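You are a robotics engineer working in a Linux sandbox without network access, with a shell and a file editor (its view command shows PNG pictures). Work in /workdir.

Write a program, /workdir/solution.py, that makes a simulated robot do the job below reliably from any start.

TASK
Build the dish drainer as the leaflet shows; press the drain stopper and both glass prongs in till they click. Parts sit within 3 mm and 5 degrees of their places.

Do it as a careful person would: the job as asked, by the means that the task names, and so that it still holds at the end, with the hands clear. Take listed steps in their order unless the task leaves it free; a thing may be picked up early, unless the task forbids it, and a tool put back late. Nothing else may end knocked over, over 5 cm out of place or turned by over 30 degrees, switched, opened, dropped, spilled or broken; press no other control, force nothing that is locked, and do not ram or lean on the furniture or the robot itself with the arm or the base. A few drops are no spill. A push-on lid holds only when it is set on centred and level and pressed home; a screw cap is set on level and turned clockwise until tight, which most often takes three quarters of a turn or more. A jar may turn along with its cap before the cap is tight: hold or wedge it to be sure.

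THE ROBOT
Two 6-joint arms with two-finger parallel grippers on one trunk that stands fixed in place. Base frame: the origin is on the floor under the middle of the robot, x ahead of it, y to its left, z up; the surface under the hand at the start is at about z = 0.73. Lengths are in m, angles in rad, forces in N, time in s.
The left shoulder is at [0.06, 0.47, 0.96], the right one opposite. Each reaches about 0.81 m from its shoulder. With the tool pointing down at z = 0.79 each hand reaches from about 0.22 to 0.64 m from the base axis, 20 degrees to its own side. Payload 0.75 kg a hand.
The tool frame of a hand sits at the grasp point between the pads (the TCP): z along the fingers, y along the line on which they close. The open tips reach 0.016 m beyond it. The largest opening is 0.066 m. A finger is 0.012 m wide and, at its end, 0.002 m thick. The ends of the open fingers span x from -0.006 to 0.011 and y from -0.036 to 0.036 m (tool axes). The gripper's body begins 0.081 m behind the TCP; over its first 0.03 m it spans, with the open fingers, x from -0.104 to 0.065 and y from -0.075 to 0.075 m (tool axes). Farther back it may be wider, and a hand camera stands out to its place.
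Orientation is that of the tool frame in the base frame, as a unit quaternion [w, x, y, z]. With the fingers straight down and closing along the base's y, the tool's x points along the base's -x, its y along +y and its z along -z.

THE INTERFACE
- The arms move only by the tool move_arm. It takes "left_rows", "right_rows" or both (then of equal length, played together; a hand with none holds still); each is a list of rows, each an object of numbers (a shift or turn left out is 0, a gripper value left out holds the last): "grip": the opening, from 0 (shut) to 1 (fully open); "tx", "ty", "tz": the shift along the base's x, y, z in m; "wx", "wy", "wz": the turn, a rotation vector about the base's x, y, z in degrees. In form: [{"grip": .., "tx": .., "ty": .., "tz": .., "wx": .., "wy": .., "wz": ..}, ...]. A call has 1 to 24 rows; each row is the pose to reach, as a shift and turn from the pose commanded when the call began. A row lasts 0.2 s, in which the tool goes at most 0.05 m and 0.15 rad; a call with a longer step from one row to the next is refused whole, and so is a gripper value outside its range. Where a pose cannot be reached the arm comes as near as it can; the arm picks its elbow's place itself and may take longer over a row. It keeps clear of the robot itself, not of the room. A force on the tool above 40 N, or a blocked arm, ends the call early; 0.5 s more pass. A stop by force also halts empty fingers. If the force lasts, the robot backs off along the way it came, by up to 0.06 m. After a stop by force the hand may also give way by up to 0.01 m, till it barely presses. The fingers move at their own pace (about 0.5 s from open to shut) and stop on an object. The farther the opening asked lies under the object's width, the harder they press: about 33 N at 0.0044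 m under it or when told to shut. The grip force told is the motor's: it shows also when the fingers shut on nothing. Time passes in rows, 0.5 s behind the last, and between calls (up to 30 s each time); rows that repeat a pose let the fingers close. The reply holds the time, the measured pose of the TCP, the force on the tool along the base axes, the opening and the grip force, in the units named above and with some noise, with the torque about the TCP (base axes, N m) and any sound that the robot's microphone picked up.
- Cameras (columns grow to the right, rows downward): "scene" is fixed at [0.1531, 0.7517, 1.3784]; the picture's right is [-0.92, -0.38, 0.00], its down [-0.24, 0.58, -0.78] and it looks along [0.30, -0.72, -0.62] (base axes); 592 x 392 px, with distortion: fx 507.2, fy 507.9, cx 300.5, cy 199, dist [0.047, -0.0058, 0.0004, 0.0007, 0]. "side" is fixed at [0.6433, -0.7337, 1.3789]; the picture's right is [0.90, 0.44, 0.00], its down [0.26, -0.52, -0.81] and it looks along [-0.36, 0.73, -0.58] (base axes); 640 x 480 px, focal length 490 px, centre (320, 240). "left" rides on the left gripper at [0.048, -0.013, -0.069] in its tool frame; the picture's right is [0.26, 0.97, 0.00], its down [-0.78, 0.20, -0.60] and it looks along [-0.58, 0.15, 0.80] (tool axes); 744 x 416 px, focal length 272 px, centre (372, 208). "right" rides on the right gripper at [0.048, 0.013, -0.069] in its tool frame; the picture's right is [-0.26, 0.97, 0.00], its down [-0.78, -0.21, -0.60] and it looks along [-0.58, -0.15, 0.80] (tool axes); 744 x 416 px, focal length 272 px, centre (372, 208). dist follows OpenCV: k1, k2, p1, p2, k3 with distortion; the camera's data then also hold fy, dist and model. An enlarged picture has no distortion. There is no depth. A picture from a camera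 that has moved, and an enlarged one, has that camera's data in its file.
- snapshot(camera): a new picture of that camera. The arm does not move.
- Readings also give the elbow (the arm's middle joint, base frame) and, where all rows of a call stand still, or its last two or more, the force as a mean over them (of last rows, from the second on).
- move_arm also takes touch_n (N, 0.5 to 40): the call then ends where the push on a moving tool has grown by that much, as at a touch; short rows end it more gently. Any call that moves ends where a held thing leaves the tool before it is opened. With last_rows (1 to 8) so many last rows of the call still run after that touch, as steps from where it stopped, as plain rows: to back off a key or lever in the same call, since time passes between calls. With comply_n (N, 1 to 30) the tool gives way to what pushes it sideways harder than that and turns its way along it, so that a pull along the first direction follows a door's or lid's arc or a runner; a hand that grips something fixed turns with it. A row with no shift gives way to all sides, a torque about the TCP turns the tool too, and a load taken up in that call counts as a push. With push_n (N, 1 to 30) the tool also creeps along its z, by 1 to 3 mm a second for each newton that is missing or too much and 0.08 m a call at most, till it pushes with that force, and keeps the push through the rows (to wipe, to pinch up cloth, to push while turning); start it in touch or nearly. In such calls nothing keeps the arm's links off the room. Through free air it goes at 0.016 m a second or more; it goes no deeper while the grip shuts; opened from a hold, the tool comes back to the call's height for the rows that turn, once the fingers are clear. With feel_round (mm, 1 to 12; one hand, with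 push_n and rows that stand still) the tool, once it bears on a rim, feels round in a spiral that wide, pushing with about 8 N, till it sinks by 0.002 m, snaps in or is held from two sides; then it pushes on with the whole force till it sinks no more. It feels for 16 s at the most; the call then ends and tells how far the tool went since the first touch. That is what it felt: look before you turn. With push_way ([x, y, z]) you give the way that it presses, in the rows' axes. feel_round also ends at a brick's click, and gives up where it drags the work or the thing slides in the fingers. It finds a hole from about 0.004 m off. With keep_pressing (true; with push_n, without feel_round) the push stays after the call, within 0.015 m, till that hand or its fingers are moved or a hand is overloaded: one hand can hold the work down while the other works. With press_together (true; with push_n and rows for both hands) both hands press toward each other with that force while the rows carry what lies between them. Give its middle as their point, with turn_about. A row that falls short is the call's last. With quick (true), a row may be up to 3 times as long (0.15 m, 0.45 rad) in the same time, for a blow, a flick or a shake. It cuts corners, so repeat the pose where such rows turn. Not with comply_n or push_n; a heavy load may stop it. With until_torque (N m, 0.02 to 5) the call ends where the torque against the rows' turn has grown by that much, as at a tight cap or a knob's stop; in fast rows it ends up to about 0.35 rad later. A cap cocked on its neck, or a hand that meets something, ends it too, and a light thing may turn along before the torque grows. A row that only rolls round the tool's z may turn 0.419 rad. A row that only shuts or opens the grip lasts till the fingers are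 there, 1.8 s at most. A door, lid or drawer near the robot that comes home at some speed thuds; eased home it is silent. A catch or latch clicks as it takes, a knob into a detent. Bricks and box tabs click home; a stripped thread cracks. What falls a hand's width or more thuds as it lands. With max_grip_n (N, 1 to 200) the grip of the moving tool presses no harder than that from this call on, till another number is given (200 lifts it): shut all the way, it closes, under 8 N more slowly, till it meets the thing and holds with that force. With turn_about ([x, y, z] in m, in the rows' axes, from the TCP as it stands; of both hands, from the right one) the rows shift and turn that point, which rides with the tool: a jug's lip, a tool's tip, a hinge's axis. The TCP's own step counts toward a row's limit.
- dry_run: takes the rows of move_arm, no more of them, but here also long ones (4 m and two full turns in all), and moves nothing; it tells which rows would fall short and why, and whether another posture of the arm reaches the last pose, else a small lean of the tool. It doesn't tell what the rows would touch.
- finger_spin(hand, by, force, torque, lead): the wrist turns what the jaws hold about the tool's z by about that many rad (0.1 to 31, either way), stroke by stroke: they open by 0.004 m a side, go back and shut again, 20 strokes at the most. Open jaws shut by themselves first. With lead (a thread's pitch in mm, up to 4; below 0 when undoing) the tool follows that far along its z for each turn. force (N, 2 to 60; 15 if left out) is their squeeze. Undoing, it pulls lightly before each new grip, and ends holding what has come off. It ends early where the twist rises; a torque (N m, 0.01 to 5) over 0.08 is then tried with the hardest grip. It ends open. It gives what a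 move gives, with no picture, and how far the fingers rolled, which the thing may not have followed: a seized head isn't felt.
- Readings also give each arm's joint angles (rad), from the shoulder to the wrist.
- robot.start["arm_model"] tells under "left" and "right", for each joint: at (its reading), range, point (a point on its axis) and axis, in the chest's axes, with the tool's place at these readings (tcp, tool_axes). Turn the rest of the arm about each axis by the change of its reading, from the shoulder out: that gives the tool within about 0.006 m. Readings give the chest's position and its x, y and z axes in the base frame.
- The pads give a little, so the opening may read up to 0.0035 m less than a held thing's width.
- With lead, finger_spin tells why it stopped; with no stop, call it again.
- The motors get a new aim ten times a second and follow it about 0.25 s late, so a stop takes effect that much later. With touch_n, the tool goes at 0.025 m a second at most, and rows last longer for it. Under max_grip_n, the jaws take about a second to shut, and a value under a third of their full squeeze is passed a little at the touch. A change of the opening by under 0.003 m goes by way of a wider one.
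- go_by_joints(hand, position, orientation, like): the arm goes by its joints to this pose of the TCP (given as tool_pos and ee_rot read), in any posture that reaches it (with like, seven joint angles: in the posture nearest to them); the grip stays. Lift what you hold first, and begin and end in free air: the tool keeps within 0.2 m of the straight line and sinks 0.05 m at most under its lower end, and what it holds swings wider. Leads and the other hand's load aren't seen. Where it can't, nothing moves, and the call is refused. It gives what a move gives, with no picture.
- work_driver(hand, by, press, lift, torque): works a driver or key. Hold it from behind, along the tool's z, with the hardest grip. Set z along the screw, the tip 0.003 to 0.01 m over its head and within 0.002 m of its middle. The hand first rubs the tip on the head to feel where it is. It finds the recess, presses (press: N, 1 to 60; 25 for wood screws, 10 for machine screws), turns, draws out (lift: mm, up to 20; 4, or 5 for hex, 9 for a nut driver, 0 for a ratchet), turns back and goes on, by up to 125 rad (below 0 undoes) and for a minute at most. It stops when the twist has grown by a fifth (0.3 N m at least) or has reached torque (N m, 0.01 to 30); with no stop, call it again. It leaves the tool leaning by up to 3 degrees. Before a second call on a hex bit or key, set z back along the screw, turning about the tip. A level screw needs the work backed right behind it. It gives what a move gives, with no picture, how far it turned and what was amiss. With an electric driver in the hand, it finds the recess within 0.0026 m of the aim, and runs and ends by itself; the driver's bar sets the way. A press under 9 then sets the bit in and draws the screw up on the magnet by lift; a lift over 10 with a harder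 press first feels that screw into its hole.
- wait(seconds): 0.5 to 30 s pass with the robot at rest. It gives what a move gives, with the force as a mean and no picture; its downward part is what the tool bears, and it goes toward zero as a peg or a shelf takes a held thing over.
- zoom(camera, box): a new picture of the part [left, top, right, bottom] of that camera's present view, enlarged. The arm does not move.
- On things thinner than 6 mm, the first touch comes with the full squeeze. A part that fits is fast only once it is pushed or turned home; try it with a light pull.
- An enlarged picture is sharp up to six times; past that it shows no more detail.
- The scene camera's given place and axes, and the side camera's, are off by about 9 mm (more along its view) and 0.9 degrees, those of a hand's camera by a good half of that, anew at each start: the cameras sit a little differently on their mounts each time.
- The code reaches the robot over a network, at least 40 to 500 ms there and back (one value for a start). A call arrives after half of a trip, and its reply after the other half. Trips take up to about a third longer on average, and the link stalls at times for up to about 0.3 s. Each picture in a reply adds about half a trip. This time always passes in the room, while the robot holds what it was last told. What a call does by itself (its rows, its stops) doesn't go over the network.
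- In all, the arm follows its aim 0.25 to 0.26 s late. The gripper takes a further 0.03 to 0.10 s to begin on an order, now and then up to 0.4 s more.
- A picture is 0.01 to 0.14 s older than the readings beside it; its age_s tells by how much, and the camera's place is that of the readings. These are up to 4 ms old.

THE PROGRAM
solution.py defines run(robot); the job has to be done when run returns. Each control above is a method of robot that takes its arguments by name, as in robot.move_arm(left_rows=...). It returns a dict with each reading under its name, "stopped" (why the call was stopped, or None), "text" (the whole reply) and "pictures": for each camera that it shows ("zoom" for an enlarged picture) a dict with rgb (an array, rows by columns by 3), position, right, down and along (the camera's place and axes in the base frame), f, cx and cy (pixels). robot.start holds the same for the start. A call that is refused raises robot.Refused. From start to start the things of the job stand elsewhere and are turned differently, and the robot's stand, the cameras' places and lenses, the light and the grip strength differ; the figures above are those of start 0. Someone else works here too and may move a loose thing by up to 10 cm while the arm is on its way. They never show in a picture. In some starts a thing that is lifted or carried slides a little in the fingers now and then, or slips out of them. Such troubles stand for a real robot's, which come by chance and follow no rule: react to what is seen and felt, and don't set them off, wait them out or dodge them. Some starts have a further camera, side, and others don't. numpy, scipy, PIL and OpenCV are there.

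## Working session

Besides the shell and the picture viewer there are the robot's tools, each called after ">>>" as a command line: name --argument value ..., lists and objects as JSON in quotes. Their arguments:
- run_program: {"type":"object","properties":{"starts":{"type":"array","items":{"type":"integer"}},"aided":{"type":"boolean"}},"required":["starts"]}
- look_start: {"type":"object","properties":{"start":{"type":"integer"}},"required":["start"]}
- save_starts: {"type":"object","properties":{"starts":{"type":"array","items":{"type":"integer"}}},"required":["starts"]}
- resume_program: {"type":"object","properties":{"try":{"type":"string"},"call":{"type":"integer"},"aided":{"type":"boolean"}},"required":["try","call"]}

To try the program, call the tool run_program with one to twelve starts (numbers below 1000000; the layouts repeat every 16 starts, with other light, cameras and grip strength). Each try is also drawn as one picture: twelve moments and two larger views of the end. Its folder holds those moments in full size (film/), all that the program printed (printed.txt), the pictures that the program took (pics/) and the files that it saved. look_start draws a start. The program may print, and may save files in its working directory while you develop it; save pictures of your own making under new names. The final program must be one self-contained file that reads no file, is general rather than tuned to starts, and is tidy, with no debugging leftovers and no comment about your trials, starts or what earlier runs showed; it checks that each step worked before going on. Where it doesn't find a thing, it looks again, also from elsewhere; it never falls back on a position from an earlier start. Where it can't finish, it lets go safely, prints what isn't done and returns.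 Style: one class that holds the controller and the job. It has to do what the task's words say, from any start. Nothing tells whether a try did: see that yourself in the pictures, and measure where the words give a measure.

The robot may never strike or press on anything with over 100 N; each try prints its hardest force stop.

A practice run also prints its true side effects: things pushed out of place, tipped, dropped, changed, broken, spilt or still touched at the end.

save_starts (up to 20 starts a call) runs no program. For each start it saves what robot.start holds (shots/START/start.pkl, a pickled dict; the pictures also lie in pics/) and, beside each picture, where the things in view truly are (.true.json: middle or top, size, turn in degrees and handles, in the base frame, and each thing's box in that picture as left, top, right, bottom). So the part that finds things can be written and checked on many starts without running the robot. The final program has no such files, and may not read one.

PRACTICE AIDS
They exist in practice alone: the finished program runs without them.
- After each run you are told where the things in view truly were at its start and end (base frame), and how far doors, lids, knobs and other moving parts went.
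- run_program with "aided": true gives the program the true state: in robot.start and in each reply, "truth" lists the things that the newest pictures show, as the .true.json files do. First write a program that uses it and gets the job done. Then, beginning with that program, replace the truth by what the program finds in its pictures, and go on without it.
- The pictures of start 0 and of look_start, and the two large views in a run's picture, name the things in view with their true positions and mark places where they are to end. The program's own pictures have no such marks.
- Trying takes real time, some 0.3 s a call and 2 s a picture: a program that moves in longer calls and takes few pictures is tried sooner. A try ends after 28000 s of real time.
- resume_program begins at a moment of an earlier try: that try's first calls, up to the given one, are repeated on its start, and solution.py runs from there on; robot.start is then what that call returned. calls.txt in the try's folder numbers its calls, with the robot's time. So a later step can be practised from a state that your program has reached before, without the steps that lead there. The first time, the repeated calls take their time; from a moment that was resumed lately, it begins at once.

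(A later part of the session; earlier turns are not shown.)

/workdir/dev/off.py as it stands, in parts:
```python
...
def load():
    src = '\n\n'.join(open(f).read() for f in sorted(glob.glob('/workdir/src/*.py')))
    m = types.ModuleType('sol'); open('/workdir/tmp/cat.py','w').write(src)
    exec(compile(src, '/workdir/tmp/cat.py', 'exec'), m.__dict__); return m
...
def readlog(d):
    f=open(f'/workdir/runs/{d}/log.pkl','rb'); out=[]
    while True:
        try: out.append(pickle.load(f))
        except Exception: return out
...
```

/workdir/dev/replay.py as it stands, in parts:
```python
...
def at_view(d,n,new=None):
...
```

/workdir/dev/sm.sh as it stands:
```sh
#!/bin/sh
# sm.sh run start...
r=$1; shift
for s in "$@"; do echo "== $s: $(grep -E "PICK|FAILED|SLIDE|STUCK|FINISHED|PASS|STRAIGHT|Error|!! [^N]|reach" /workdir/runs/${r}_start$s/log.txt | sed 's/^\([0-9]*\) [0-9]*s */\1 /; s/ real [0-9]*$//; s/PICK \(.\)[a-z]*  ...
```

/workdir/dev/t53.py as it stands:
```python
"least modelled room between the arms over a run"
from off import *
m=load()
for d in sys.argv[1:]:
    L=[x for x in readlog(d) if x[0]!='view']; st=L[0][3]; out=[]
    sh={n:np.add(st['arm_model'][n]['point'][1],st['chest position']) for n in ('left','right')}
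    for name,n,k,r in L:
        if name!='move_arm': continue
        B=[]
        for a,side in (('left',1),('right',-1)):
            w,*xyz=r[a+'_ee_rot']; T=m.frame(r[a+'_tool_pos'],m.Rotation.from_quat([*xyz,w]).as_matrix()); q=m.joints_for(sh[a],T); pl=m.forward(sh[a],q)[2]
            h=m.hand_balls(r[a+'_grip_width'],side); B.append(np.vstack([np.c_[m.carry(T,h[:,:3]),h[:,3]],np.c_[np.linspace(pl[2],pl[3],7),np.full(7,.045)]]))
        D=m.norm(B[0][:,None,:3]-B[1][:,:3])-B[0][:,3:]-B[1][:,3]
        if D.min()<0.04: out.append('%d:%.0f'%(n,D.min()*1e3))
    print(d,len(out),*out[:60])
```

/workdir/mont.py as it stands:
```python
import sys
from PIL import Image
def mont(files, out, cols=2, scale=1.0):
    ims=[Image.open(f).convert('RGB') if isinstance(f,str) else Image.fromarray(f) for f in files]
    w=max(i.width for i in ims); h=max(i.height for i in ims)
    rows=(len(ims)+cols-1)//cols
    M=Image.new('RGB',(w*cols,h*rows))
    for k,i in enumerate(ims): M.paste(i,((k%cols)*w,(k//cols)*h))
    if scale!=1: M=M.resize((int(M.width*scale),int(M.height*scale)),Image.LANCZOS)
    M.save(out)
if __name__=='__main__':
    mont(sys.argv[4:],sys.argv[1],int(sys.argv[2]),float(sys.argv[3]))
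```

>>> run_program --starts '[47,49,50,54,58,59,60,61,62,64]' --aided true

```text
start 47: the program ran to its end; ended at 687 s after 550 calls; force stops 0; side effects: none; picture: runs/027_start47/film.png
truly, at the start (base frame, m): drainer base middle [0.452, 0.084, 0.742], turned -92.0 degrees; drainer rail middle [0.224, 0.268, 0.741], turned 86.0 degrees; drainer rail middle [0.213, -0.151, 0.741], turned 89.0 degrees; plate hoop middle [0.335, 0.473, 0.789], turned -77.0 degrees; plate hoop middle [0.343, 0.436, 0.789], turned -77.0 degrees; plate hoop middle [0.352, 0.398, 0.789], turned -77.0 degrees; plate hoop middle [0.36, 0.361, 0.789], turned -77.0 degrees; plate hoop middle [0.368, 0.324, 0.789], turned -77.0 degrees; cutlery cup middle [0.3, -0.148, 0.775], turned -62.0 degrees; cup divider middle [0.436, -0.257, 0.792], turned -57.0 degrees; glass prong middle [0.542, -0.173, 0.793], turned 86.0 degrees; glass prong middle [0.538, -0.225, 0.793], turned 86.0 degrees; drain stopper middle [0.409, -0.18, 0.743], turned 121.0 degrees; hoop holder middle [0.352, 0.398, 0.752], turned -77.0 degrees; divider rack middle [0.436, -0.257, 0.75], turned -57.0 degrees; prong holder middle [0.54, -0.199, 0.74], turned -94.0 degrees
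truly, at the end (base frame, m): drainer base middle [0.355, 0.081, 0.742], turned -92.0 degrees; drainer rail middle [0.301, 0.129, 0.749], turned 88.0 degrees; drainer rail middle [0.411, 0.127, 0.749], turned 88.0 degrees; plate hoop middle [0.357, 0.192, 0.789], turned -91.0 degrees; plate hoop middle [0.356, 0.16, 0.789], turned -91.0 degrees; plate hoop middle [0.355, 0.128, 0.789], turned -91.0 degrees; plate hoop middle [0.354, 0.096, 0.789], turned -91.0 degrees; plate hoop middle [0.353, 0.065, 0.789], turned -91.0 degrees; cutlery cup middle [0.395, -0.033, 0.783], turned -92.0 degrees; cup divider middle [0.394, -0.033, 0.794], turned 88.0 degrees; glass prong middle [0.318, -0.002, 0.797], turned 119.0 degrees; glass prong middle [0.317, -0.052, 0.797], turned 119.0 degrees; drain stopper middle [0.277, -0.026, 0.754], turned 112.0 degrees; hoop holder middle [0.354, 0.399, 0.752], turned -78.0 degrees; divider rack middle [0.435, -0.258, 0.75], turned -57.0 degrees; prong holder middle [0.539, -0.2, 0.74], turned -93.0 degrees
Setback: the fingers do not get to the rail

start 49: the program ran to its end; ended at 788 s after 587 calls; force stops 0; side effects: none; picture: runs/027_start49/film.png
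truly, at the start (base frame, m): drainer base middle [0.544, 0.037, 0.742], turned -87.0 degrees; drainer rail middle [0.353, 0.18, 0.741], turned -98.0 degrees; drainer rail middle [0.368, -0.046, 0.741], turned -107.0 degrees; plate hoop middle [0.604, 0.45, 0.789], turned -84.0 degrees; plate hoop middle [0.608, 0.412, 0.789], turned -84.0 degrees; plate hoop middle [0.612, 0.374, 0.789], turned -84.0 degrees; plate hoop middle [0.615, 0.337, 0.789], turned -84.0 degrees; plate hoop middle [0.619, 0.299, 0.789], turned -84.0 degrees; cutlery cup middle [0.502, -0.194, 0.775], turned 3.0 degrees; cup divider middle [0.418, -0.216, 0.792], turned -75.0 degrees; glass prong middle [0.619, -0.219, 0.793], turned 89.0 degrees; glass prong middle [0.618, -0.271, 0.793], turned 89.0 degrees; drain stopper middle [0.357, -0.304, 0.743], turned -127.0 degrees; divider rack middle [0.418, -0.216, 0.75], turned -75.0 degrees; prong holder middle [0.619, -0.245, 0.74], turned -91.0 degrees; hoop holder middle [0.612, 0.374, 0.752], turned -84.0 degrees
truly, at the end (base frame, m): drainer base middle [0.451, 0.061, 0.742], turned -85.0 degrees; drainer rail middle [0.392, 0.102, 0.749], turned -85.0 degrees; drainer rail middle [0.502, 0.112, 0.749], turned -85.0 degrees; plate hoop middle [0.442, 0.171, 0.789], turned -85.0 degrees; plate hoop middle [0.444, 0.138, 0.789], turned -85.0 degrees; plate hoop middle [0.447, 0.107, 0.789], turned -85.0 degrees; plate hoop middle [0.449, 0.075, 0.789], turned -85.0 degrees; plate hoop middle [0.453, 0.042, 0.789], turned -84.0 degrees; cutlery cup middle [0.504, -0.048, 0.783], turned -85.0 degrees; cup divider middle [0.504, -0.048, 0.794], turned 95.0 degrees; glass prong middle [0.425, -0.026, 0.797], turned 124.0 degrees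; glass prong middle [0.429, -0.076, 0.797], turned 94.0 degrees; drain stopper middle [0.387, -0.054, 0.754], turned 21.0 degrees; divider rack middle [0.416, -0.217, 0.75], turned -75.0 degrees; hoop holder middle [0.614, 0.374, 0.752], turned -84.0 degrees; prong holder middle [0.616, -0.246, 0.74], turned -91.0 degrees
Setback: the hoop slipped out of the fingers

start 50: the program ran to its end; ended at 712 s after 579 calls; force stops 0; side effects: none; picture: runs/027_start50/film.png
truly, at the start (base frame, m): drainer base middle [0.539, -0.027, 0.742], turned -91.0 degrees; drainer rail middle [0.377, 0.106, 0.741], turned -102.0 degrees; drainer rail middle [0.399, -0.14, 0.741], turned -88.0 degrees; plate hoop middle [0.502, 0.349, 0.789], turned -63.0 degrees; plate hoop middle [0.519, 0.315, 0.789], turned -63.0 degrees; plate hoop middle [0.537, 0.281, 0.789], turned -63.0 degrees; plate hoop middle [0.554, 0.248, 0.789], turned -63.0 degrees; plate hoop middle [0.571, 0.214, 0.789], turned -63.0 degrees; cutlery cup middle [0.405, -0.325, 0.775], turned 10.0 degrees; cup divider middle [0.506, -0.375, 0.792], turned -97.0 degrees; glass prong middle [0.579, -0.29, 0.793], turned 112.0 degrees; glass prong middle [0.598, -0.339, 0.793], turned 112.0 degrees; drain stopper middle [0.448, -0.231, 0.743], turned -65.0 degrees; divider rack middle [0.506, -0.375, 0.75], turned -97.0 degrees; prong holder middle [0.588, -0.315, 0.74], turned -68.0 degrees; hoop holder middle [0.537, 0.281, 0.752], turned -63.0 degrees
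truly, at the end (base frame, m): drainer base middle [0.442, -0.024, 0.742], turned -87.0 degrees; drainer rail middle [0.384, 0.02, 0.749], turned -87.0 degrees; drainer rail middle [0.494, 0.025, 0.749], turned -87.0 degrees; plate hoop middle [0.44, -0.01, 0.789], turned -87.0 degrees; plate hoop middle [0.437, 0.086, 0.789], turned -87.0 degrees; plate hoop middle [0.442, -0.041, 0.789], turned -86.0 degrees; plate hoop middle [0.437, 0.054, 0.789], turned -87.0 degrees; plate hoop middle [0.439, 0.022, 0.789], turned -87.0 degrees; cutlery cup middle [0.49, -0.135, 0.783], turned -87.0 degrees; cup divider middle [0.49, -0.136, 0.794], turned -87.0 degrees; glass prong middle [0.414, -0.16, 0.797], turned 124.0 degrees; glass prong middle [0.412, -0.11, 0.797], turned 123.0 degrees; drain stopper middle [0.373, -0.137, 0.754], turned -54.0 degrees; divider rack middle [0.504, -0.375, 0.75], turned -97.0 degrees; hoop holder middle [0.537, 0.281, 0.752], turned -63.0 degrees; prong holder middle [0.587, -0.315, 0.74], turned -68.0 degrees

start 54: the program ran to its end; ended at 820 s after 556 calls; force stops 0; side effects: none; picture: runs/027_start54/film.png
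truly, at the start (base frame, m): drainer base middle [0.42, -0.047, 0.742], turned -89.0 degrees; drainer rail middle [0.269, 0.088, 0.741], turned 89.0 degrees; drainer rail middle [0.263, -0.155, 0.741], turned -84.0 degrees; plate hoop middle [0.481, 0.342, 0.789], turned -107.0 degrees; plate hoop middle [0.47, 0.306, 0.789], turned -107.0 degrees; plate hoop middle [0.459, 0.269, 0.789], turned -107.0 degrees; plate hoop middle [0.448, 0.233, 0.789], turned -107.0 degrees; plate hoop middle [0.438, 0.197, 0.789], turned -107.0 degrees; cutlery cup middle [0.307, -0.379, 0.775], turned 8.0 degrees; cup divider middle [0.435, -0.37, 0.792], turned -85.0 degrees; glass prong middle [0.522, -0.333, 0.793], turned 87.0 degrees; glass prong middle [0.519, -0.385, 0.793], turned 87.0 degrees; drain stopper middle [0.235, -0.286, 0.743], turned -135.0 degrees; hoop holder middle [0.459, 0.269, 0.752], turned -107.0 degrees; divider rack middle [0.435, -0.37, 0.75], turned -85.0 degrees; leaflet middle [0.678, -0.092, 0.863], turned -89.0 degrees
truly, at the end (base frame, m): drainer base middle [0.365, -0.021, 0.742], turned -88.0 degrees; drainer rail middle [0.418, 0.028, 0.749], turned 92.0 degrees; drainer rail middle [0.309, 0.024, 0.749], turned -88.0 degrees; plate hoop middle [0.361, 0.09, 0.789], turned -88.0 degrees; plate hoop middle [0.366, -0.038, 0.789], turned 92.0 degrees; plate hoop middle [0.362, 0.058, 0.789], turned -88.0 degrees; plate hoop middle [0.363, 0.026, 0.789], turned -87.0 degrees; plate hoop middle [0.364, -0.006, 0.789], turned -88.0 degrees; cutlery cup middle [0.412, -0.132, 0.783], turned -88.0 degrees; cup divider middle [0.412, -0.132, 0.794], turned -88.0 degrees; glass prong middle [0.334, -0.106, 0.797], turned 121.0 degrees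; glass prong middle [0.335, -0.156, 0.797], turned 152.0 degrees; drain stopper middle [0.294, -0.132, 0.754], turned -97.0 degrees; divider rack middle [0.433, -0.37, 0.75], turned -85.0 degrees; prong holder middle [0.52, -0.36, 0.74], turned -92.0 degrees; hoop holder middle [0.457, 0.27, 0.752], turned -106.0 degrees

start 58: the program ran to its end; ended at 768 s after 582 calls; force stops 0; side effects: none; picture: runs/027_start58/film.png
truly, at the start (base frame, m): drainer base middle [0.571, 0.01, 0.742], turned -89.0 degrees; drainer rail middle [0.419, 0.261, 0.741], turned -96.0 degrees; drainer rail middle [0.386, -0.091, 0.741], turned -91.0 degrees; plate hoop middle [0.604, 0.447, 0.789], turned -118.0 degrees; plate hoop middle [0.586, 0.413, 0.789], turned -118.0 degrees; plate hoop middle [0.568, 0.38, 0.789], turned -118.0 degrees; plate hoop middle [0.55, 0.346, 0.789], turned -118.0 degrees; plate hoop middle [0.532, 0.313, 0.789], turned -118.0 degrees; cutlery cup middle [0.437, -0.345, 0.775], turned 45.0 degrees; cup divider middle [0.549, -0.297, 0.792], turned -73.0 degrees; glass prong middle [0.709, -0.201, 0.793], turned 91.0 degrees; glass prong middle [0.71, -0.253, 0.793], turned 91.0 degrees; drain stopper middle [0.48, -0.244, 0.743], turned 84.0 degrees; hoop holder middle [0.568, 0.38, 0.752], turned -118.0 degrees; divider rack middle [0.549, -0.297, 0.75], turned -73.0 degrees
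truly, at the end (base frame, m): drainer base middle [0.477, 0.075, 0.742], turned -89.0 degrees; drainer rail middle [0.421, 0.121, 0.749], turned 91.0 degrees; drainer rail middle [0.531, 0.123, 0.749], turned -89.0 degrees; plate hoop middle [0.476, 0.058, 0.789], turned -89.0 degrees; plate hoop middle [0.476, 0.09, 0.789], turned -89.0 degrees; plate hoop middle [0.475, 0.154, 0.789], turned -89.0 degrees; plate hoop middle [0.476, 0.186, 0.789], turned -88.0 degrees; plate hoop middle [0.475, 0.122, 0.789], turned -89.0 degrees; cutlery cup middle [0.522, -0.036, 0.783], turned -89.0 degrees; cup divider middle [0.522, -0.036, 0.794], turned 91.0 degrees; glass prong middle [0.445, -0.06, 0.797], turned -149.0 degrees; glass prong middle [0.444, -0.01, 0.797], turned 150.0 degrees; drain stopper middle [0.404, -0.035, 0.754], turned 49.0 degrees; hoop holder middle [0.569, 0.38, 0.752], turned -118.0 degrees; divider rack middle [0.549, -0.297, 0.75], turned -72.0 degrees
Setback: the stopper is not where it was

start 59: the program ran to its end; ended at 711 s after 566 calls; force stops 0; side effects: none; picture: runs/027_start59/film.png
truly, at the start (base frame, m): drainer base middle [0.552, 0.047, 0.742], turned -86.0 degrees; drainer rail middle [0.365, 0.237, 0.741], turned 68.0 degrees; drainer rail middle [0.337, -0.167, 0.741], turned 90.0 degrees; plate hoop middle [0.553, 0.441, 0.789], turned -100.0 degrees; plate hoop middle [0.546, 0.404, 0.789], turned -100.0 degrees; plate hoop middle [0.54, 0.366, 0.789], turned -100.0 degrees; plate hoop middle [0.533, 0.329, 0.789], turned -100.0 degrees; plate hoop middle [0.527, 0.291, 0.789], turned -100.0 degrees; cutlery cup middle [0.424, -0.212, 0.775], turned 20.0 degrees; cup divider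 middle [0.509, -0.293, 0.792], turned -98.0 degrees; glass prong middle [0.591, -0.193, 0.793], turned 93.0 degrees; glass prong middle [0.593, -0.245, 0.793], turned 93.0 degrees; drain stopper middle [0.529, -0.378, 0.743], turned -3.0 degrees; hoop holder middle [0.54, 0.366, 0.752], turned -100.0 degrees; divider rack middle [0.509, -0.293, 0.75], turned -98.0 degrees
truly, at the end (base frame, m): drainer base middle [0.459, 0.069, 0.742], turned -85.0 degrees; drainer rail middle [0.401, 0.11, 0.749], turned 95.0 degrees; drainer rail middle [0.51, 0.121, 0.749], turned 95.0 degrees; plate hoop middle [0.458, 0.083, 0.789], turned -85.0 degrees; plate hoop middle [0.452, 0.147, 0.789], turned -85.0 degrees; plate hoop middle [0.45, 0.179, 0.789], turned -85.0 degrees; plate hoop middle [0.455, 0.115, 0.789], turned -85.0 degrees; plate hoop middle [0.46, 0.051, 0.789], turned -84.0 degrees; cutlery cup middle [0.512, -0.04, 0.783], turned 95.0 degrees; cup divider middle [0.512, -0.039, 0.794], turned -85.0 degrees; glass prong middle [0.433, -0.018, 0.797], turned 125.0 degrees; glass prong middle [0.437, -0.068, 0.797], turned 95.0 degrees; drain stopper middle [0.395, -0.046, 0.754], turned -23.0 degrees; hoop holder middle [0.539, 0.366, 0.752], turned -100.0 degrees; divider rack middle [0.509, -0.293, 0.75], turned -98.0 degrees; prong holder middle [0.589, -0.222, 0.74], turned -88.0 degrees

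start 60: the program ran to its end; ended at 805 s after 615 calls; force stops 0; side effects: none; picture: runs/027_start60/film.png
truly, at the start (base frame, m): drainer base middle [0.474, -0.095, 0.742], turned -92.0 degrees; drainer rail middle [0.303, 0.167, 0.741], turned -103.0 degrees; drainer rail middle [0.325, -0.089, 0.741], turned -86.0 degrees; plate hoop middle [0.495, 0.3, 0.789], turned -112.0 degrees; plate hoop middle [0.481, 0.265, 0.789], turned -112.0 degrees; plate hoop middle [0.466, 0.23, 0.789], turned -112.0 degrees; plate hoop middle [0.452, 0.194, 0.789], turned -112.0 degrees; plate hoop middle [0.437, 0.159, 0.789], turned -112.0 degrees; cutlery cup middle [0.431, -0.313, 0.775], turned -94.0 degrees; cup divider middle [0.448, -0.404, 0.792], turned -55.0 degrees; glass prong middle [0.565, -0.309, 0.793], turned 90.0 degrees; glass prong middle [0.564, -0.361, 0.793], turned 90.0 degrees; drain stopper middle [0.371, -0.372, 0.743], turned 85.0 degrees; hoop holder middle [0.466, 0.23, 0.752], turned -112.0 degrees; divider rack middle [0.448, -0.404, 0.75], turned -55.0 degrees; prong holder middle [0.564, -0.335, 0.74], turned -90.0 degrees
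truly, at the end (base frame, m): drainer base middle [0.375, -0.066, 0.742], turned -93.0 degrees; drainer rail middle [0.323, -0.017, 0.749], turned 87.0 degrees; drainer rail middle [0.433, -0.022, 0.749], turned 87.0 degrees; plate hoop middle [0.377, -0.051, 0.789], turned -93.0 degrees; plate hoop middle [0.375, -0.083, 0.789], turned -92.0 degrees; plate hoop middle [0.379, 0.013, 0.789], turned -93.0 degrees; plate hoop middle [0.381, 0.045, 0.789], turned -93.0 degrees; plate hoop middle [0.378, -0.019, 0.789], turned -93.0 degrees; cutlery cup middle [0.413, -0.181, 0.783], turned -93.0 degrees; cup divider middle [0.412, -0.182, 0.794], turned 87.0 degrees; glass prong middle [0.337, -0.148, 0.797], turned 117.0 degrees; glass prong middle [0.335, -0.198, 0.797], turned 147.0 degrees; drain stopper middle [0.296, -0.171, 0.754], turned 75.0 degrees; divider rack middle [0.45, -0.403, 0.75], turned -55.0 degrees; prong holder middle [0.566, -0.335, 0.74], turned -92.0 degrees; hoop holder middle [0.462, 0.231, 0.752], turned -112.0 degrees

start 61: the program ran to its end; ended at 796 s after 593 calls; force stops 0; side effects: none; picture: runs/027_start61/film.png
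truly, at the start (base frame, m): drainer base middle [0.543, -0.07, 0.742], turned -90.0 degrees; drainer rail middle [0.369, -0.004, 0.741], turned -115.0 degrees; drainer rail middle [0.366, -0.306, 0.741], turned 91.0 degrees; plate hoop middle [0.567, 0.336, 0.789], turned -98.0 degrees; plate hoop middle [0.561, 0.299, 0.789], turned -98.0 degrees; plate hoop middle [0.556, 0.261, 0.789], turned -98.0 degrees; plate hoop middle [0.551, 0.223, 0.789], turned -98.0 degrees; plate hoop middle [0.546, 0.186, 0.789], turned -98.0 degrees; cutlery cup middle [0.595, -0.423, 0.775], turned -75.0 degrees; cup divider middle [0.481, -0.313, 0.792], turned -63.0 degrees; glass prong middle [0.597, -0.284, 0.793], turned 88.0 degrees; glass prong middle [0.595, -0.336, 0.793], turned 88.0 degrees; drain stopper middle [0.423, -0.495, 0.743], turned -177.0 degrees; divider rack middle [0.481, -0.313, 0.75], turned -63.0 degrees; prong holder middle [0.596, -0.31, 0.74], turned -92.0 degrees; hoop holder middle [0.556, 0.261, 0.752], turned -98.0 degrees
truly, at the end (base frame, m): drainer base middle [0.433, -0.034, 0.742], turned -87.0 degrees; drainer rail middle [0.485, 0.016, 0.749], turned -87.0 degrees; drainer rail middle [0.375, 0.01, 0.749], turned -87.0 degrees; plate hoop middle [0.428, 0.077, 0.789], turned -87.0 degrees; plate hoop middle [0.429, 0.045, 0.789], turned -87.0 degrees; plate hoop middle [0.43, 0.013, 0.789], turned -87.0 degrees; plate hoop middle [0.433, -0.052, 0.789], turned 93.0 degrees; plate hoop middle [0.432, -0.019, 0.789], turned -87.0 degrees; cutlery cup middle [0.481, -0.144, 0.783], turned -87.0 degrees; cup divider middle [0.481, -0.144, 0.794], turned 93.0 degrees; glass prong middle [0.403, -0.119, 0.797], turned 92.0 degrees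; glass prong middle [0.405, -0.169, 0.797], turned 93.0 degrees; drain stopper middle [0.364, -0.146, 0.754], turned -140.0 degrees; divider rack middle [0.481, -0.313, 0.75], turned -63.0 degrees; hoop holder middle [0.56, 0.26, 0.752], turned -97.0 degrees; press knob middle [0.398, 0.665, 0.738], turned 90.0 degrees

start 62: the program ran to its end; ended at 1011 s after 672 calls; force stops 0; side effects: none; picture: runs/027_start62/film.png
truly, at the start (base frame, m): drainer base middle [0.427, -0.129, 0.742], turned 90.0 degrees; drainer rail middle [0.248, 0.086, 0.741], turned -82.0 degrees; drainer rail middle [0.269, -0.189, 0.741], turned -97.0 degrees; plate hoop middle [0.418, 0.282, 0.789], turned -60.0 degrees; plate hoop middle [0.437, 0.249, 0.789], turned -60.0 degrees; plate hoop middle [0.455, 0.216, 0.789], turned -60.0 degrees; plate hoop middle [0.474, 0.183, 0.789], turned -60.0 degrees; plate hoop middle [0.493, 0.15, 0.789], turned -60.0 degrees; cutlery cup middle [0.542, -0.487, 0.775], turned 139.0 degrees; cup divider middle [0.261, -0.358, 0.792], turned -121.0 degrees; glass prong middle [0.527, -0.337, 0.793], turned 90.0 degrees; glass prong middle [0.527, -0.389, 0.793], turned 90.0 degrees; drain stopper middle [0.404, -0.453, 0.743], turned 169.0 degrees; hoop holder middle [0.455, 0.216, 0.752], turned -60.0 degrees; divider rack middle [0.261, -0.358, 0.75], turned -121.0 degrees; prong holder middle [0.527, -0.363, 0.74], turned -90.0 degrees
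truly, at the end (base frame, m): drainer base middle [0.335, -0.09, 0.742], turned 90.0 degrees; drainer rail middle [0.389, -0.137, 0.749], turned -90.0 degrees; drainer rail middle [0.28, -0.137, 0.749], turned -90.0 degrees; plate hoop middle [0.335, -0.169, 0.789], turned 90.0 degrees; plate hoop middle [0.335, -0.201, 0.789], turned 91.0 degrees; plate hoop middle [0.334, -0.137, 0.789], turned -90.0 degrees; plate hoop middle [0.334, -0.105, 0.789], turned -90.0 degrees; plate hoop middle [0.335, -0.073, 0.789], turned -90.0 degrees; cutlery cup middle [0.29, 0.022, 0.783], turned 90.0 degrees; cup divider middle [0.29, 0.022, 0.794], turned -90.0 degrees; glass prong middle [0.369, 0.044, 0.797], turned 120.0 degrees; glass prong middle [0.369, -0.006, 0.797], turned 149.0 degrees; drain stopper middle [0.409, 0.019, 0.754], turned 141.0 degrees; divider rack middle [0.261, -0.358, 0.75], turned -121.0 degrees; prong holder middle [0.527, -0.361, 0.74], turned -90.0 degrees; short mould wall middle [0.402, 0.635, 0.767], turned -90.0 degrees
Setback: left hand out of reach, approached as far as the arm can
Setback: left hand out of reach, approached as far as the arm can
Setback: left hand out of reach, approached as far as the arm can
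Setback: left hand out of reach, approached as far as the arm can

start 64: the program ran to its end; ended at 741 s after 574 calls; force stops 0; side effects: none; picture: runs/027_start64/film.png
truly, at the start (base frame, m): drainer base middle [0.494, -0.008, 0.742], turned -89.0 degrees; drainer rail middle [0.273, 0.077, 0.741], turned -92.0 degrees; drainer rail middle [0.328, -0.156, 0.741], turned -76.0 degrees; plate hoop middle [0.434, 0.403, 0.789], turned -82.0 degrees; plate hoop middle [0.439, 0.365, 0.789], turned -82.0 degrees; plate hoop middle [0.444, 0.327, 0.789], turned -82.0 degrees; plate hoop middle [0.449, 0.29, 0.789], turned -82.0 degrees; plate hoop middle [0.454, 0.252, 0.789], turned -82.0 degrees; cutlery cup middle [0.439, -0.251, 0.775], turned -87.0 degrees; cup divider middle [0.412, -0.374, 0.792], turned -81.0 degrees; glass prong middle [0.618, -0.279, 0.793], turned 99.0 degrees; glass prong middle [0.626, -0.331, 0.793], turned 99.0 degrees; drain stopper middle [0.308, -0.292, 0.743], turned -37.0 degrees; divider rack middle [0.412, -0.374, 0.75], turned -81.0 degrees; hoop holder middle [0.444, 0.327, 0.752], turned -82.0 degrees
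truly, at the end (base frame, m): drainer base middle [0.401, 0.034, 0.742], turned -88.0 degrees; drainer rail middle [0.344, 0.079, 0.749], turned -88.0 degrees; drainer rail middle [0.454, 0.083, 0.749], turned -88.0 degrees; plate hoop middle [0.398, 0.145, 0.789], turned -88.0 degrees; plate hoop middle [0.399, 0.113, 0.789], turned -88.0 degrees; plate hoop middle [0.399, 0.081, 0.789], turned -88.0 degrees; plate hoop middle [0.4, 0.049, 0.789], turned -88.0 degrees; plate hoop middle [0.401, 0.017, 0.789], turned -87.0 degrees; cutlery cup middle [0.448, -0.077, 0.783], turned -88.0 degrees; cup divider middle [0.448, -0.077, 0.794], turned -88.0 degrees; glass prong middle [0.372, -0.101, 0.797], turned 152.0 degrees; glass prong middle [0.37, -0.051, 0.797], turned 153.0 degrees; drain stopper middle [0.331, -0.077, 0.754], turned -86.0 degrees; divider rack middle [0.413, -0.374, 0.75], turned -81.0 degrees; hoop holder middle [0.444, 0.328, 0.752], turned -83.0 degrees; prong holder middle [0.622, -0.304, 0.74], turned -80.0 degrees
```

```bash
cd /workdir/dev; ./sm.sh 027 47 49 62; cat t18.py; python3 t18.py 027 2>&1 | cut -c1-220 | tail -30; python3 t53.py $(ls ../runs | grep ^027) | tail -12
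```

```text
== 47: 12 sR0/0|47 rL21/0|87 SLIDE L [-102 -7]|102 !! None None [('left hand out of reach, approached as fa|106 rR38/60|119 FAILED the fingers do not get to the rail|119 rR45/60|160 hL0/0|203 hL5/0|246 hL5/0|289 hL5/0|333 hL5/0|377 cR5/0|416 dR10/0|464 pR5/0|503 pR10/0|550 FINISHED real 1333 cpu 62|
== 49: 12 sR5/0|47 rL5/0|88 SLIDE L [-14 46]|104 rL30/0|148 SLIDE L [-88 -23]|165 hL5/0|197 FAILED the hoop slipped out of the fingers|209 hL0/0|235 hL5/0|278 hL5/0|322 hL10/0|364 hL20/0|412 cR20/0|451 dR35/0|503 pR15/0|541 pR20/0|587 FINISHED real 1511 cpu 70|
== 62: 12 sR20/0|49 rR15/0|89 rR19/0|130 SLIDE R [-93 46]|148 hL45/0|195 hL50/9|206 PASS hoop R30/19|261 hL45/10|272 PASS hoop R35/19|324 hL50/19|335 PASS hoop R25/19|337 !! None None [('left hand out of reach, approached as fa|337 FAILED left hand out of reach, approached as far as the |339 PASS hoop R25/19|341 !! None None [('left hand out of reach, approached as fa|341 FAILED left hand out of reach, approached as far as the |343 PASS hoop R25/19|396 hL60/0|407 PASS hoop R25/19|461 cR0/0|478 !! None None [('left hand out of reach, approached as fa|478 FAILED left hand out of reach, approached as far as the |479 !! None None [('left hand out of reach, approached as fa|482 !! None None [('left hand out of reach, approached as fa|482 FAILED left hand out of reach, approached as far as the |483 !! None None [('left hand out of reach, approached as fa|511 dR5/0|561 pR5/0|599 pR15/0|647 STRAIGHT|672 FINISHED real 1762 cpu 85|
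from off import *
np.set_printoptions(precision=1,suppress=True,linewidth=220)
A=[];R=[]
for d in sorted(os.path.basename(p) for p in glob.glob('/workdir/runs/'+sys.argv[1]+'_*')):
    L=[x for x in readlog(d) if x[0] in('snapshot','zoom')]; last=None; hist=[]
    for x in L:
        tr=x[3]['truth']; B=[t for t in tr if t['name']=='drainer base']; ra=[t for t in tr if t['name']=='drainer rail' and t['centre'][2]==.749]
        if not B or len(ra)<2: continue
        a,b=(np.array(t['centre']) for t in ra)
        if abs(np.linalg.norm(a-b)-.11)>.003: continue
        y=np.radians(B[0]['yaw']); u=np.array([np.cos(y),np.sin(y),0]); c=(a+b)/2; r=(c-B[0]['centre'])@u*1e3+46
        H=[((t['centre']-c)@u*1e3,t['tilt']) for t in tr if t['name']=='plate hoop' and t['centre'][2]==.789 and np.linalg.norm((t['centre']-c)[:2])<.08]
        H=sorted(H); H=[((h+16)%32-16,t) for h,t in H]; s=''.join(str(int(t)) for h,t in H)
        if not hist or hist[-1]!=s: hist.append(s)
        if len(H)==5: last=(r,H)
    if last: print(d,'rails %.1f'%last[0],np.array(last[1])[:,0],' '.join(hist)[:200]); A+=last[1]; R.append(last[0])
A=np.array(A)
for t in range(6): print(t,(A[:,1]==t).sum(),np.abs(A[A[:,1]==t,0]).mean().round(2) if (A[:,1]==t).any() else '',end=' | ')
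print(np.mean(R),np.std(R))
027_start47 rails -1.0 [ 0.   0.   0.   0.1 -0.9]  0 00 001 0002 00001
027_start49 rails -0.2 [-0.2  0.9  0.   0.1  1.3]  4 0 03 030 0200 02002
027_start50 rails -0.6 [ 0.5  0.4  0.5  0.5 -0.4]  0 01 000 0000 00000
027_start54 rails -1.0 [-0. -0. -0. -0.  0.]  0 00 002 0042 00400 00000
027_start58 rails -1.0 [ 0. -0. -0. -0. -0.]  3 40 400 4000 40000 00000
027_start59 rails -0.6 [0.3 0.3 0.5 0.6 0.6]  0 00 000 0000 00000
027_start60 rails -0.6 [-0.6 -0.5 -0.5 -0.5 -0.4]  0 00 002 0002 00002 00003 00000
027_start61 rails -1.1 [-0.  -0.   0.   0.1  1.1]  0 01 000 0001 00001 00002
027_start62 rails -1.0 [0. 0. 0. 0. 0.]  0 00 000 0000 30000 00000
027_start64 rails -1.0 [0. 0. 0. 0. 0.]  2 00 001 0000 00000
0 46 0.17 | 1 1 0.93 | 2 3 1.07 | 3 0  | 4 0  | 5 0  | -0.8162284539562172 0.2872941577410288
027_start47 0
027_start49 0
027_start50 1 122:34
027_start54 0
027_start58 0
027_start59 0
027_start60 14 317:27 318:21 319:21 320:20 321:20 322:20 379:39 380:25 381:19 382:19 383:17 384:17 385:17 386:39
027_start61 8 362:27 364:26 365:24 366:25 367:25 368:25 369:25 370:25
027_start62 51 214:29 216:25 217:14 218:12 219:11 220:11 221:11 222:13 280:24 282:20 283:9 284:8 285:8 286:6 287:6 288:7 351:36 353:31 354:22 355:21 356:20 357:21 358:21 359:21 360:21 415:23 417:16 418:3 419:2 420:2 421:2 422:2 423:3 424:39 486:36 489:39 490:36 491:35 492:35 495:34 496:33 499:35 500:34 501:33 502:33 503:33 504:33 505:32 506:33 507:33 508:33
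027_start64 0
```

```bash
cd /workdir; awk '$1>=87 && $1<=135' runs/027_start47/log.txt | cut -c1-260; echo; awk '($1>=335 && $1<=346) || ($1>=475 && $1<=487)' runs/027_start62/log.txt | cut -c1-300
```

```text
87 108s   confirm base True [-0.2 -0.2 0.1][0.0 -0.0 -0.1] bao:0.70/94 baf:0.81/229 rao:0.87/440 raf:0.85/240 stf:0.83/135
87 108s END rail True rao:0.87/440 raf:0.85/242 [0.1 0.1] err [-0.4 -0.1 0.1] tilt 0.7/0
87 108s SLIDE L [-102 -7] at [3.0 -103.0 26.0]
92 125s   confirm base True [-0.0 -0.3 0.0][0.0 -0.0 0.1] baf:0.83/183 raf:0.88/197 stf:0.83/156
94 126s   confirm base True [0.3 0.5 -0.0][-0.0 -0.0 0.1] baf:0.83/77 raf:0.88/172 stf:0.86/169
95 128s     steer [-0.6 0.1 -1.1][-0.1 0.2 0.1] push None F [1 -1 6]
97 130s     steer [0.6 0.8 -0.2][0.0 -0.3 0.1] push None F [2 -2 3]
99 132s   grip 0.0000 0.0027
102 138s   !! None None [('left hand out of reach, approached as far as the arm can', "row 2 (row 2: the arm would meet the robot's body; short by 0.005 m and 0.017 rad)")]
103 139s   grip 0.0160 0.0158
106 143s   confirm base True [-0.3 0.6 -0.0][0.0 0.0 0.5] baf:0.81/211 raf:0.86/189 stf:0.78/147
106 143s END slid [-97.0 -3.7 -0.0][0.0 -0.0 0.6]
106 143s PICK rail R38/60 real 363
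110 156s   confirm rail True [2.8 1.2 0.0][0.0 -0.0 -0.3] rah:0.85/171
112 158s   confirm rail True [0.2 -0.3 0.0][-0.0 -0.0 0.0] rah:0.79/172
113 159s     steer [-0.1 -0.1 0.4][0.3 0.1 -0.2] push None F [10 20 -8]
115 162s     steer [6.1 4.1 10.7][1.4 -0.8 -0.4] push None F [3 1 17]
116 163s     steer [4.3 3.4 9.9][1.3 -0.6 -0.5] push None F [9 8 22]
118 165s   grip 0.0380 0.037
119 167s FAILED the fingers do not get to the rail
119 167s PICK rail R45/60 real 411
123 181s   confirm rail True [-0.3 1.2 -0.1][0.0 0.0 0.1] rah:0.77/180
125 183s   confirm rail True [0.7 -0.3 -0.0][0.0 0.0 0.0] rah:0.82/176
126 184s     steer [-1.2 -0.7 -0.3][0.4 -0.5 -0.2] push None F [5 0 5]
128 187s     steer [-0.4 -1.3 0.9][0.1 -0.0 0.4] push None F [-4 -8 13]
130 188s   grip 0.0000 0.0274
132 191s   held  rah:0.60/172 inhand [-0.1 2.0 5.4][-1.1 0.1 0.5] err [-0.3 -0.7 0.5] tilt 19.9/23
132 191s PLACE rail right [-46 55 8]
134 199s   watch left True cam-target [-221 -35 161]

335 496s   held  hof:0.76/159 inhand [0.5 0.7 -0.0][-0.4 0.2 -0.2] err [1.7 1.1 -0.5] tilt 0.8/0
335 496s PASS hoop R25/19
337 503s   !! None None [('left hand out of reach, approached as far as the arm can', 'row 9 (row 9: joint 5 at its end (1 is at the shoulder); short by 0.029 m and 0.0 rad)')]
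337 503s FAILED left hand out of reach, approached as far as the arm can
339 506s   held  hof:0.72/157 inhand [0.1 -0.1 0.1][0.1 0.0 -0.1] err [1.0 0.7 0.2] tilt 0.6/1
339 506s PASS hoop R25/19
341 512s   !! None None [('left hand out of reach, approached as far as the arm can', 'row 2 (row 2: joint 5 at its end (1 is at the shoulder); short by 0.029 m and 0.0 rad)')]
341 512s FAILED left hand out of reach, approached as far as the arm can
343 515s   held  hof:0.70/159 inhand [-0.0 0.0 -0.1][-0.0 -0.1 0.0] err [1.3 0.2 0.1] tilt 2.1/3
343 515s PASS hoop R25/19
478 731s   !! None None [('left hand out of reach, approached as far as the arm can', "row 4 (row 4: the arm would meet the robot's body; short by 0.015 m and 0.0 rad)")]
478 731s FAILED left hand out of reach, approached as far as the arm can
479 732s   !! None None [('left hand out of reach, approached as far as the arm can', "row 1 (row 1: the arm would meet the robot's body; short by 0.007 m and 0.017 rad)")]
480 732s   held  cuh:0.64/319 inhand [0.7 -0.5 -0.2][0.3 0.4 0.0] err [0.7 -0.2 0.8] tilt 3.5/4
480 732s PLACE cup right [113 44 8]
482 736s   !! None None [('left hand out of reach, approached as far as the arm can', "row 1 (row 1: the arm would meet the robot's body; short by 0.011 m and 0.017 rad)")]
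482 736s FAILED left hand out of reach, approached as far as the arm can
483 737s   !! None None [('left hand out of reach, approached as far as the arm can', "row 2 (row 2: the arm would meet the robot's body; short by 0.009 m and 0.0 rad)")]
484 737s   held  cuh:0.61/320 inhand [-0.0 -0.1 -0.1][0.1 -0.0 0.0] err [0.9 0.2 0.1] tilt 0.1/0
484 737s PLACE cup right [113 44 8]
486 742s   watch left True cam-target [-228 22 183]
```

```bash
cd /workdir/dev; cat t50.py | head -20; python3 t50.py 027_start47 112 125; cat > t56.py <<'EOF'
from off import *
m=load()
np.set_printoptions(precision=3,suppress=True,linewidth=200)
d=sys.argv[1]; L=[x for x in readlog(d) if x[0]!='view']
for x in L:
    if x[1] in map(int,sys.argv[2:]):
        r=x[3]
        for h in ('left','right'):
            if h+'_rows' in x[2]:
                print(x[1],h,len(x[2][h+'_rows']),r[h+'_tool_pos'],r[h+'_joint angles'],'elbow',r[h+'_elbow'],[v for k,v in r.items() if 'reach' in k])
print([ (j['range']) for j in L[0][3]['arm_model']['left']['joints']] if 'joints' in L[0][3]['arm_model']['left'] else L[0][3]['arm_model']['left'].keys())
EOF
python3 t56.py 027_start62 336 337 338 340 341 342 344 345 346 477 478 479 481 482 483 485 486; grep -n "fixtures" ../src/*.py
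```

```text
from off import *
m=load(); M=m.all_meshes(); d=sys.argv[1]; V=saved_views(d)
for f in sys.argv[2:]:
    v=V[f]; C=m.inverse(v['W']); name=v['arm']; k=int(name=='right')
    T=C@v['fingers'][k][1]@m.frame((0,0,0.028)); print(T.round(3))
    L=[x for x in readlog(d) if x[0]!='view']; st=L[0][3]; sh=np.add(st['arm_model'][name]['point'][1],st['chest position'])
    q=m.joints_for(sh,T); _,_,places=m.forward(sh,q); print(q.round(2),places[2:4].round(3),m.strain(sh,T))
    fore=np.linspace(places[2],places[3],7)
    hb=m.hand_balls(0.036,1-2*k); cen=m.carry(T,hb[:,:3]); print('table',(cen[:,2]-hb[:,3]-.73).round(3)[24:].min())
    for k,P,_ in v['things']:
        box=(C@P@m.frame(M[k].middle),M[k].half)
        d1=m.box_distance(cen,box)-hb[:,3]; d2=m.box_distance(fore,box)-0.045
        if min(d1.min(),d2.min())<0.05: print(k,d1.min().round(4),(hb[d1.argmin()]*1e3).round(),d2.min().round(4))
336 right 8 [0.411, -0.1488, 1.1046] [0.485, 0.326, 0.0, 1.114, 0.648, 1.625, 0.792] elbow [0.1951, -0.3991, 1.2249] []
337 left 24 [0.4176, 0.2954, 1.0802] [0.19, 0.49, 0.0, 1.03, 0.691, 2.189, 0.93] elbow [0.2502, 0.433, 1.197] ['row 9 (row 9: joint 5 at its end (1 is at the shoulder); short by 0.029 m and 0.0 rad)']
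338 right 11 [0.3683, -0.4167, 1.0369] [0.173, -0.187, 0.0, 1.855, -0.002, 1.415, 0.232] elbow [0.0629, -0.4689, 1.2659] []
340 right 10 [0.4075, -0.1516, 1.0904] [0.485, 0.319, 0.0, 1.171, 0.644, 1.606, 0.775] elbow [0.193, -0.4, 1.226] []
341 left 24 [0.4145, 0.2952, 1.0944] [0.19, 0.463, 0.0, 1.019, 0.698, 2.192, 0.934] elbow [0.2442, 0.4338, 1.202] ['row 2 (row 2: joint 5 at its end (1 is at the shoulder); short by 0.029 m and 0.0 rad)']
342 right 11 [0.3673, -0.4174, 1.04] [0.169, -0.192, 0.0, 1.852, 0.002, 1.424, 0.216] elbow [0.0611, -0.4699, 1.2661] []
344 right 10 [0.4075, -0.1516, 1.0887] [0.489, 0.321, 0.0, 1.171, 0.635, 1.606, 0.775] elbow [0.193, -0.3991, 1.226] []
345 left 24 [0.3767, 0.1885, 1.0043] [0.84, 0.396, 0.0, 1.248, -0.248, 1.745, -0.892] elbow [0.1739, 0.343, 1.2141] []
346 left 21 [0.3244, 0.0572, 1.0394] [1.337, 0.37, 0.0, 1.407, -0.958, 1.424, -2.185] elbow [0.0979, 0.31, 1.218] []
477 left 5 [-0.0021, -0.0497, 0.8616] [1.95, 0.653, 0.0, 1.457, -0.86, 1.094, 1.789] elbow [-0.025, 0.2572, 1.1621] []
478 left 5 [-0.0368, -0.0474, 0.8612] [2.016, 0.691, 0.0, 1.386, -0.831, 1.164, 1.796] elbow [-0.0421, 0.2561, 1.153] ["row 4 (row 4: the arm would meet the robot's body; short by 0.015 m and 0.0 rad)"]
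479 left 5 [-0.0373, -0.0472, 0.8601] [2.018, 0.695, 0.0, 1.384, -0.831, 1.164, 1.803] elbow [-0.043, 0.2559, 1.1529] ["row 1 (row 1: the arm would meet the robot's body; short by 0.007 m and 0.017 rad)"]
481 right 4 [0.2868, 0.0304, 0.9189] [1.152, 0.714, 0.0, 0.955, -0.021, 1.426, 1.243] elbow [0.158, -0.2488, 1.1478] []
482 left 9 [-0.0381, -0.0479, 0.8594] [2.018, 0.7, 0.0, 1.379, -0.829, 1.168, 1.801] elbow [-0.043, 0.255, 1.1508] ["row 1 (row 1: the arm would meet the robot's body; short by 0.011 m and 0.017 rad)"]
483 left 5 [-0.0449, -0.0427, 0.8573] [2.035, 0.7, 0.0, 1.386, -0.827, 1.178, 1.813] elbow [-0.047, 0.257, 1.151] ["row 2 (row 2: the arm would meet the robot's body; short by 0.009 m and 0.0 rad)"]
485 right 2 [0.288, 0.0322, 0.9176] [1.152, 0.726, 0.0, 0.937, -0.021, 1.433, 1.239] elbow [0.159, -0.2471, 1.1451] []
486 left 9 [0.1403, 0.0302, 0.8933] [1.6, 0.333, 0.0, 1.787, -0.606, 0.963, 1.667] elbow [0.055, 0.3159, 1.2239] []
dict_keys(['at', 'range', 'point', 'axis', 'slides', 'tcp', 'tool_axes'])
../src/c_est.py:26:        self.fixtures = [TABLE_BOX, TRUNK_BOX]
../src/c_est.py:416:        self.fixtures.append((leaflet, np.array([0.05, 0.22, 0.155])))
../src/d_move.py:127:        return self.fixtures + [box for thing in standing for box in self.solids(thing)]
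../src/f_job.py:153:        corners, boxes = carry(self.pose(arm.held), arm.held.mesh.corners), self.obstacles()[len(self.fixtures):]Traceback (most recent call last):
  File "/workdir/dev/t50.py", line 4, in <module>
    v=V[f]; C=m.inverse(v['W']); name=v['arm']; k=int(name=='right')
      ~^^^
KeyError: '112'
```

```bash
cd /workdir/dev; cat replay.py; tail -12 off.py; ls ../runs/027_start62/pics | awk -F_ '$1>=465 && $1<=490' | tr '\n' ' '; ls ../runs/027_start47/pics | awk -F_ '$1>=105 && $1<=135' | tr '\n' ' '; python3 t50.py 027_start47 112_right.png 125_right.png
```

```text
"replay a logged run offline up to a call"
from off import *
from PIL import Image
class Halt(BaseException): pass
class Replay:
    Refused=ValueError
    def __init__(s,d,stop):
        s.d,s.stop,s.n=d,stop,0; s.L=[x for x in readlog(d) if x[0]!='view']; s.start=s.reply(0)
    def reply(s,n):
        r=s.L[n][3]
        for c,p in r['pictures'].items():
            if p['file'] in picmap(s.d): p['rgb']=np.array(Image.open(picmap(s.d)[p['file']]).convert('RGB'))
        return r
    def __getattr__(s,name):
        def call(**k):
            s.n+=1
            if s.n>s.stop or s.n>=len(s.L): raise Halt
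            if s.L[s.n][0]!=name and not {name,s.L[s.n][0]}=={'zoom','snapshot'}: print('MISMATCH',s.n,name,s.L[s.n][0]); raise Halt
            return s.reply(s.n)
        return call
def module(d):
    src=open('/workdir/tmp/sol_%s.py'%d[:3]).read().split('# ================= development')[0]
    m=types.ModuleType('sol'); exec(compile(src,'/workdir/tmp/sol_%s.py'%d[:3],'exec'),m.__dict__); return m
def at_view(d,n,new=None):
    "state right after the picture of call n was taken; returns module, builder, views"
    cache=f'/workdir/tmp/state_{d}_{n}.pkl'; m=module(d)
    if not os.path.exists(cache):
        r=Replay(d,n); b=m.DrainerBuilder(r); views=[]; nv=b.new_view
        def new_view(*a,**k):
            views.append(nv(*a,**k))
            if r.n>=n: raise Halt
            return views[-1]
        b.new_view=new_view
        try: b.build()
        except Halt: pass
        del b.new_view; b.robot=types.SimpleNamespace(start=r.start)
        pickle.dump((b.__dict__,views[-8:]),open(cache,'wb'))
    state,views=pickle.load(open(cache,'rb')); m=new or m
    b=m.DrainerBuilder.__new__(m.DrainerBuilder); b.__dict__.update(state)
    return m,b,views
    for model,M in scene if marks else []:
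        p=m.contour(view,model,M,scene,v['W'][:3,2])
        if p is None: continue
        for (u,w),e in zip(p.uv,p.either):
            y,x=int(round((w+.5)*scale-.5)),int(round((u+.5)*scale-.5)); k=1+(scale>=2); im[y:y+k,x:x+k]=(0,255,255) if e else (255,0,0)
    cv2.putText(im,name,(3,12),0,.45,(255,255,0)); return im
import os, functools
@functools.lru_cache(None)
def picmap(d):
    mine=[p['file'] for x in readlog(d) if x[0]!='view' and x[1]>0 for p in x[3]['pictures'].values()]
    theirs=sorted((f for f in glob.glob(f'/workdir/runs/{d}/pics/*.png') if not os.path.basename(f).startswith('000')),key=lambda f:int(os.path.basename(f).split('_')[0]))
    return dict(zip(mine,theirs),**{f'000_{c}.png':f'/workdir/runs/{d}/pics/000_{c}.png' for c in ('left','right')})
475_right.json 475_right.png 478_left.json 478_left.png 479_right.json 479_right.png 484_zoom.json 484_zoom.png 485_right.json 485_right.png 490_zoom.json 490_zoom.png 109_left.json 109_left.png 111_left.json 111_left.png 125_left.json 125_left.png 130_right.json 130_right.png 133_right.json 133_right.png [[ 0.211 -0.865 -0.455  0.217]
 [-0.903  0.005 -0.429 -0.085]
 [ 0.374  0.501 -0.78   0.756]
 [ 0.     0.     0.     1.   ]]
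[ 1.09  0.98  1.18  0.2   1.63 -0.66] [[ 1.910e-01 -2.200e-01  1.078e+00]
 [ 3.080e-01  1.000e-03  9.120e-01]] 0.03283567212220817
table 0.046
base -0.0071 [ -9. -30. -25.   9.] 0.1117
rail 0.0299 [ -84.    0. -114.   35.] 0.1093
stopper 0.0056 [-13. -34. -47.  12.] 0.1
rail -0.001 [  0. -19.  14.   2.] 0.1415
cup 0.025 [ 52.  15. -76.  18.] 0.0931
[[ 0.289  0.869 -0.401  0.217]
 [ 0.818 -0.006  0.575 -0.219]
 [ 0.497 -0.494 -0.713  0.753]
 [ 0.     0.     0.     1.   ]]
[0.52 0.54 2.37 1.26 0.82 1.1 ] [[ 0.237 -0.368  1.188]
 [ 0.298 -0.334  0.896]] 0.05508950848066387
table 0.028
rail 0.0002 [ 0. 19. 14.  2.] 0.1356
cup 0.0112 [ 52.  15. -76.  18.] 0.1173
```

```bash
cd /workdir/dev; awk '($1>=470 && $1<=477)' ../runs/027_start62/log.txt | cut -c1-200; cat > t57.py <<'EOF'
from replay import *
np.set_printoptions(precision=3,suppress=True,linewidth=200)
d='027_start62'
L=[x for x in readlog(d) if x[0]=='snapshot' and x[1]<477]
m,b,views=at_view(d,L[-1][1]); print(L[-1][1])
EOF
time python3 t57.py
```

```text
470 713s   grip 0.0000 0.055
472 715s   held  cuh:0.53/333 inhand [-0.5 0.7 -0.6][-0.4 -0.0 -0.1] err [-1.7 -2.0 1.5] tilt 0.1/0
472 715s PLACE cup right [113 44 8]
Setback: left hand out of reach, approached as far as the arm can
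Setback: left hand out of reach, approached as far as the arm can
472
real	1m7.456s
user	1m10.352s
sys	0m1.173s
```

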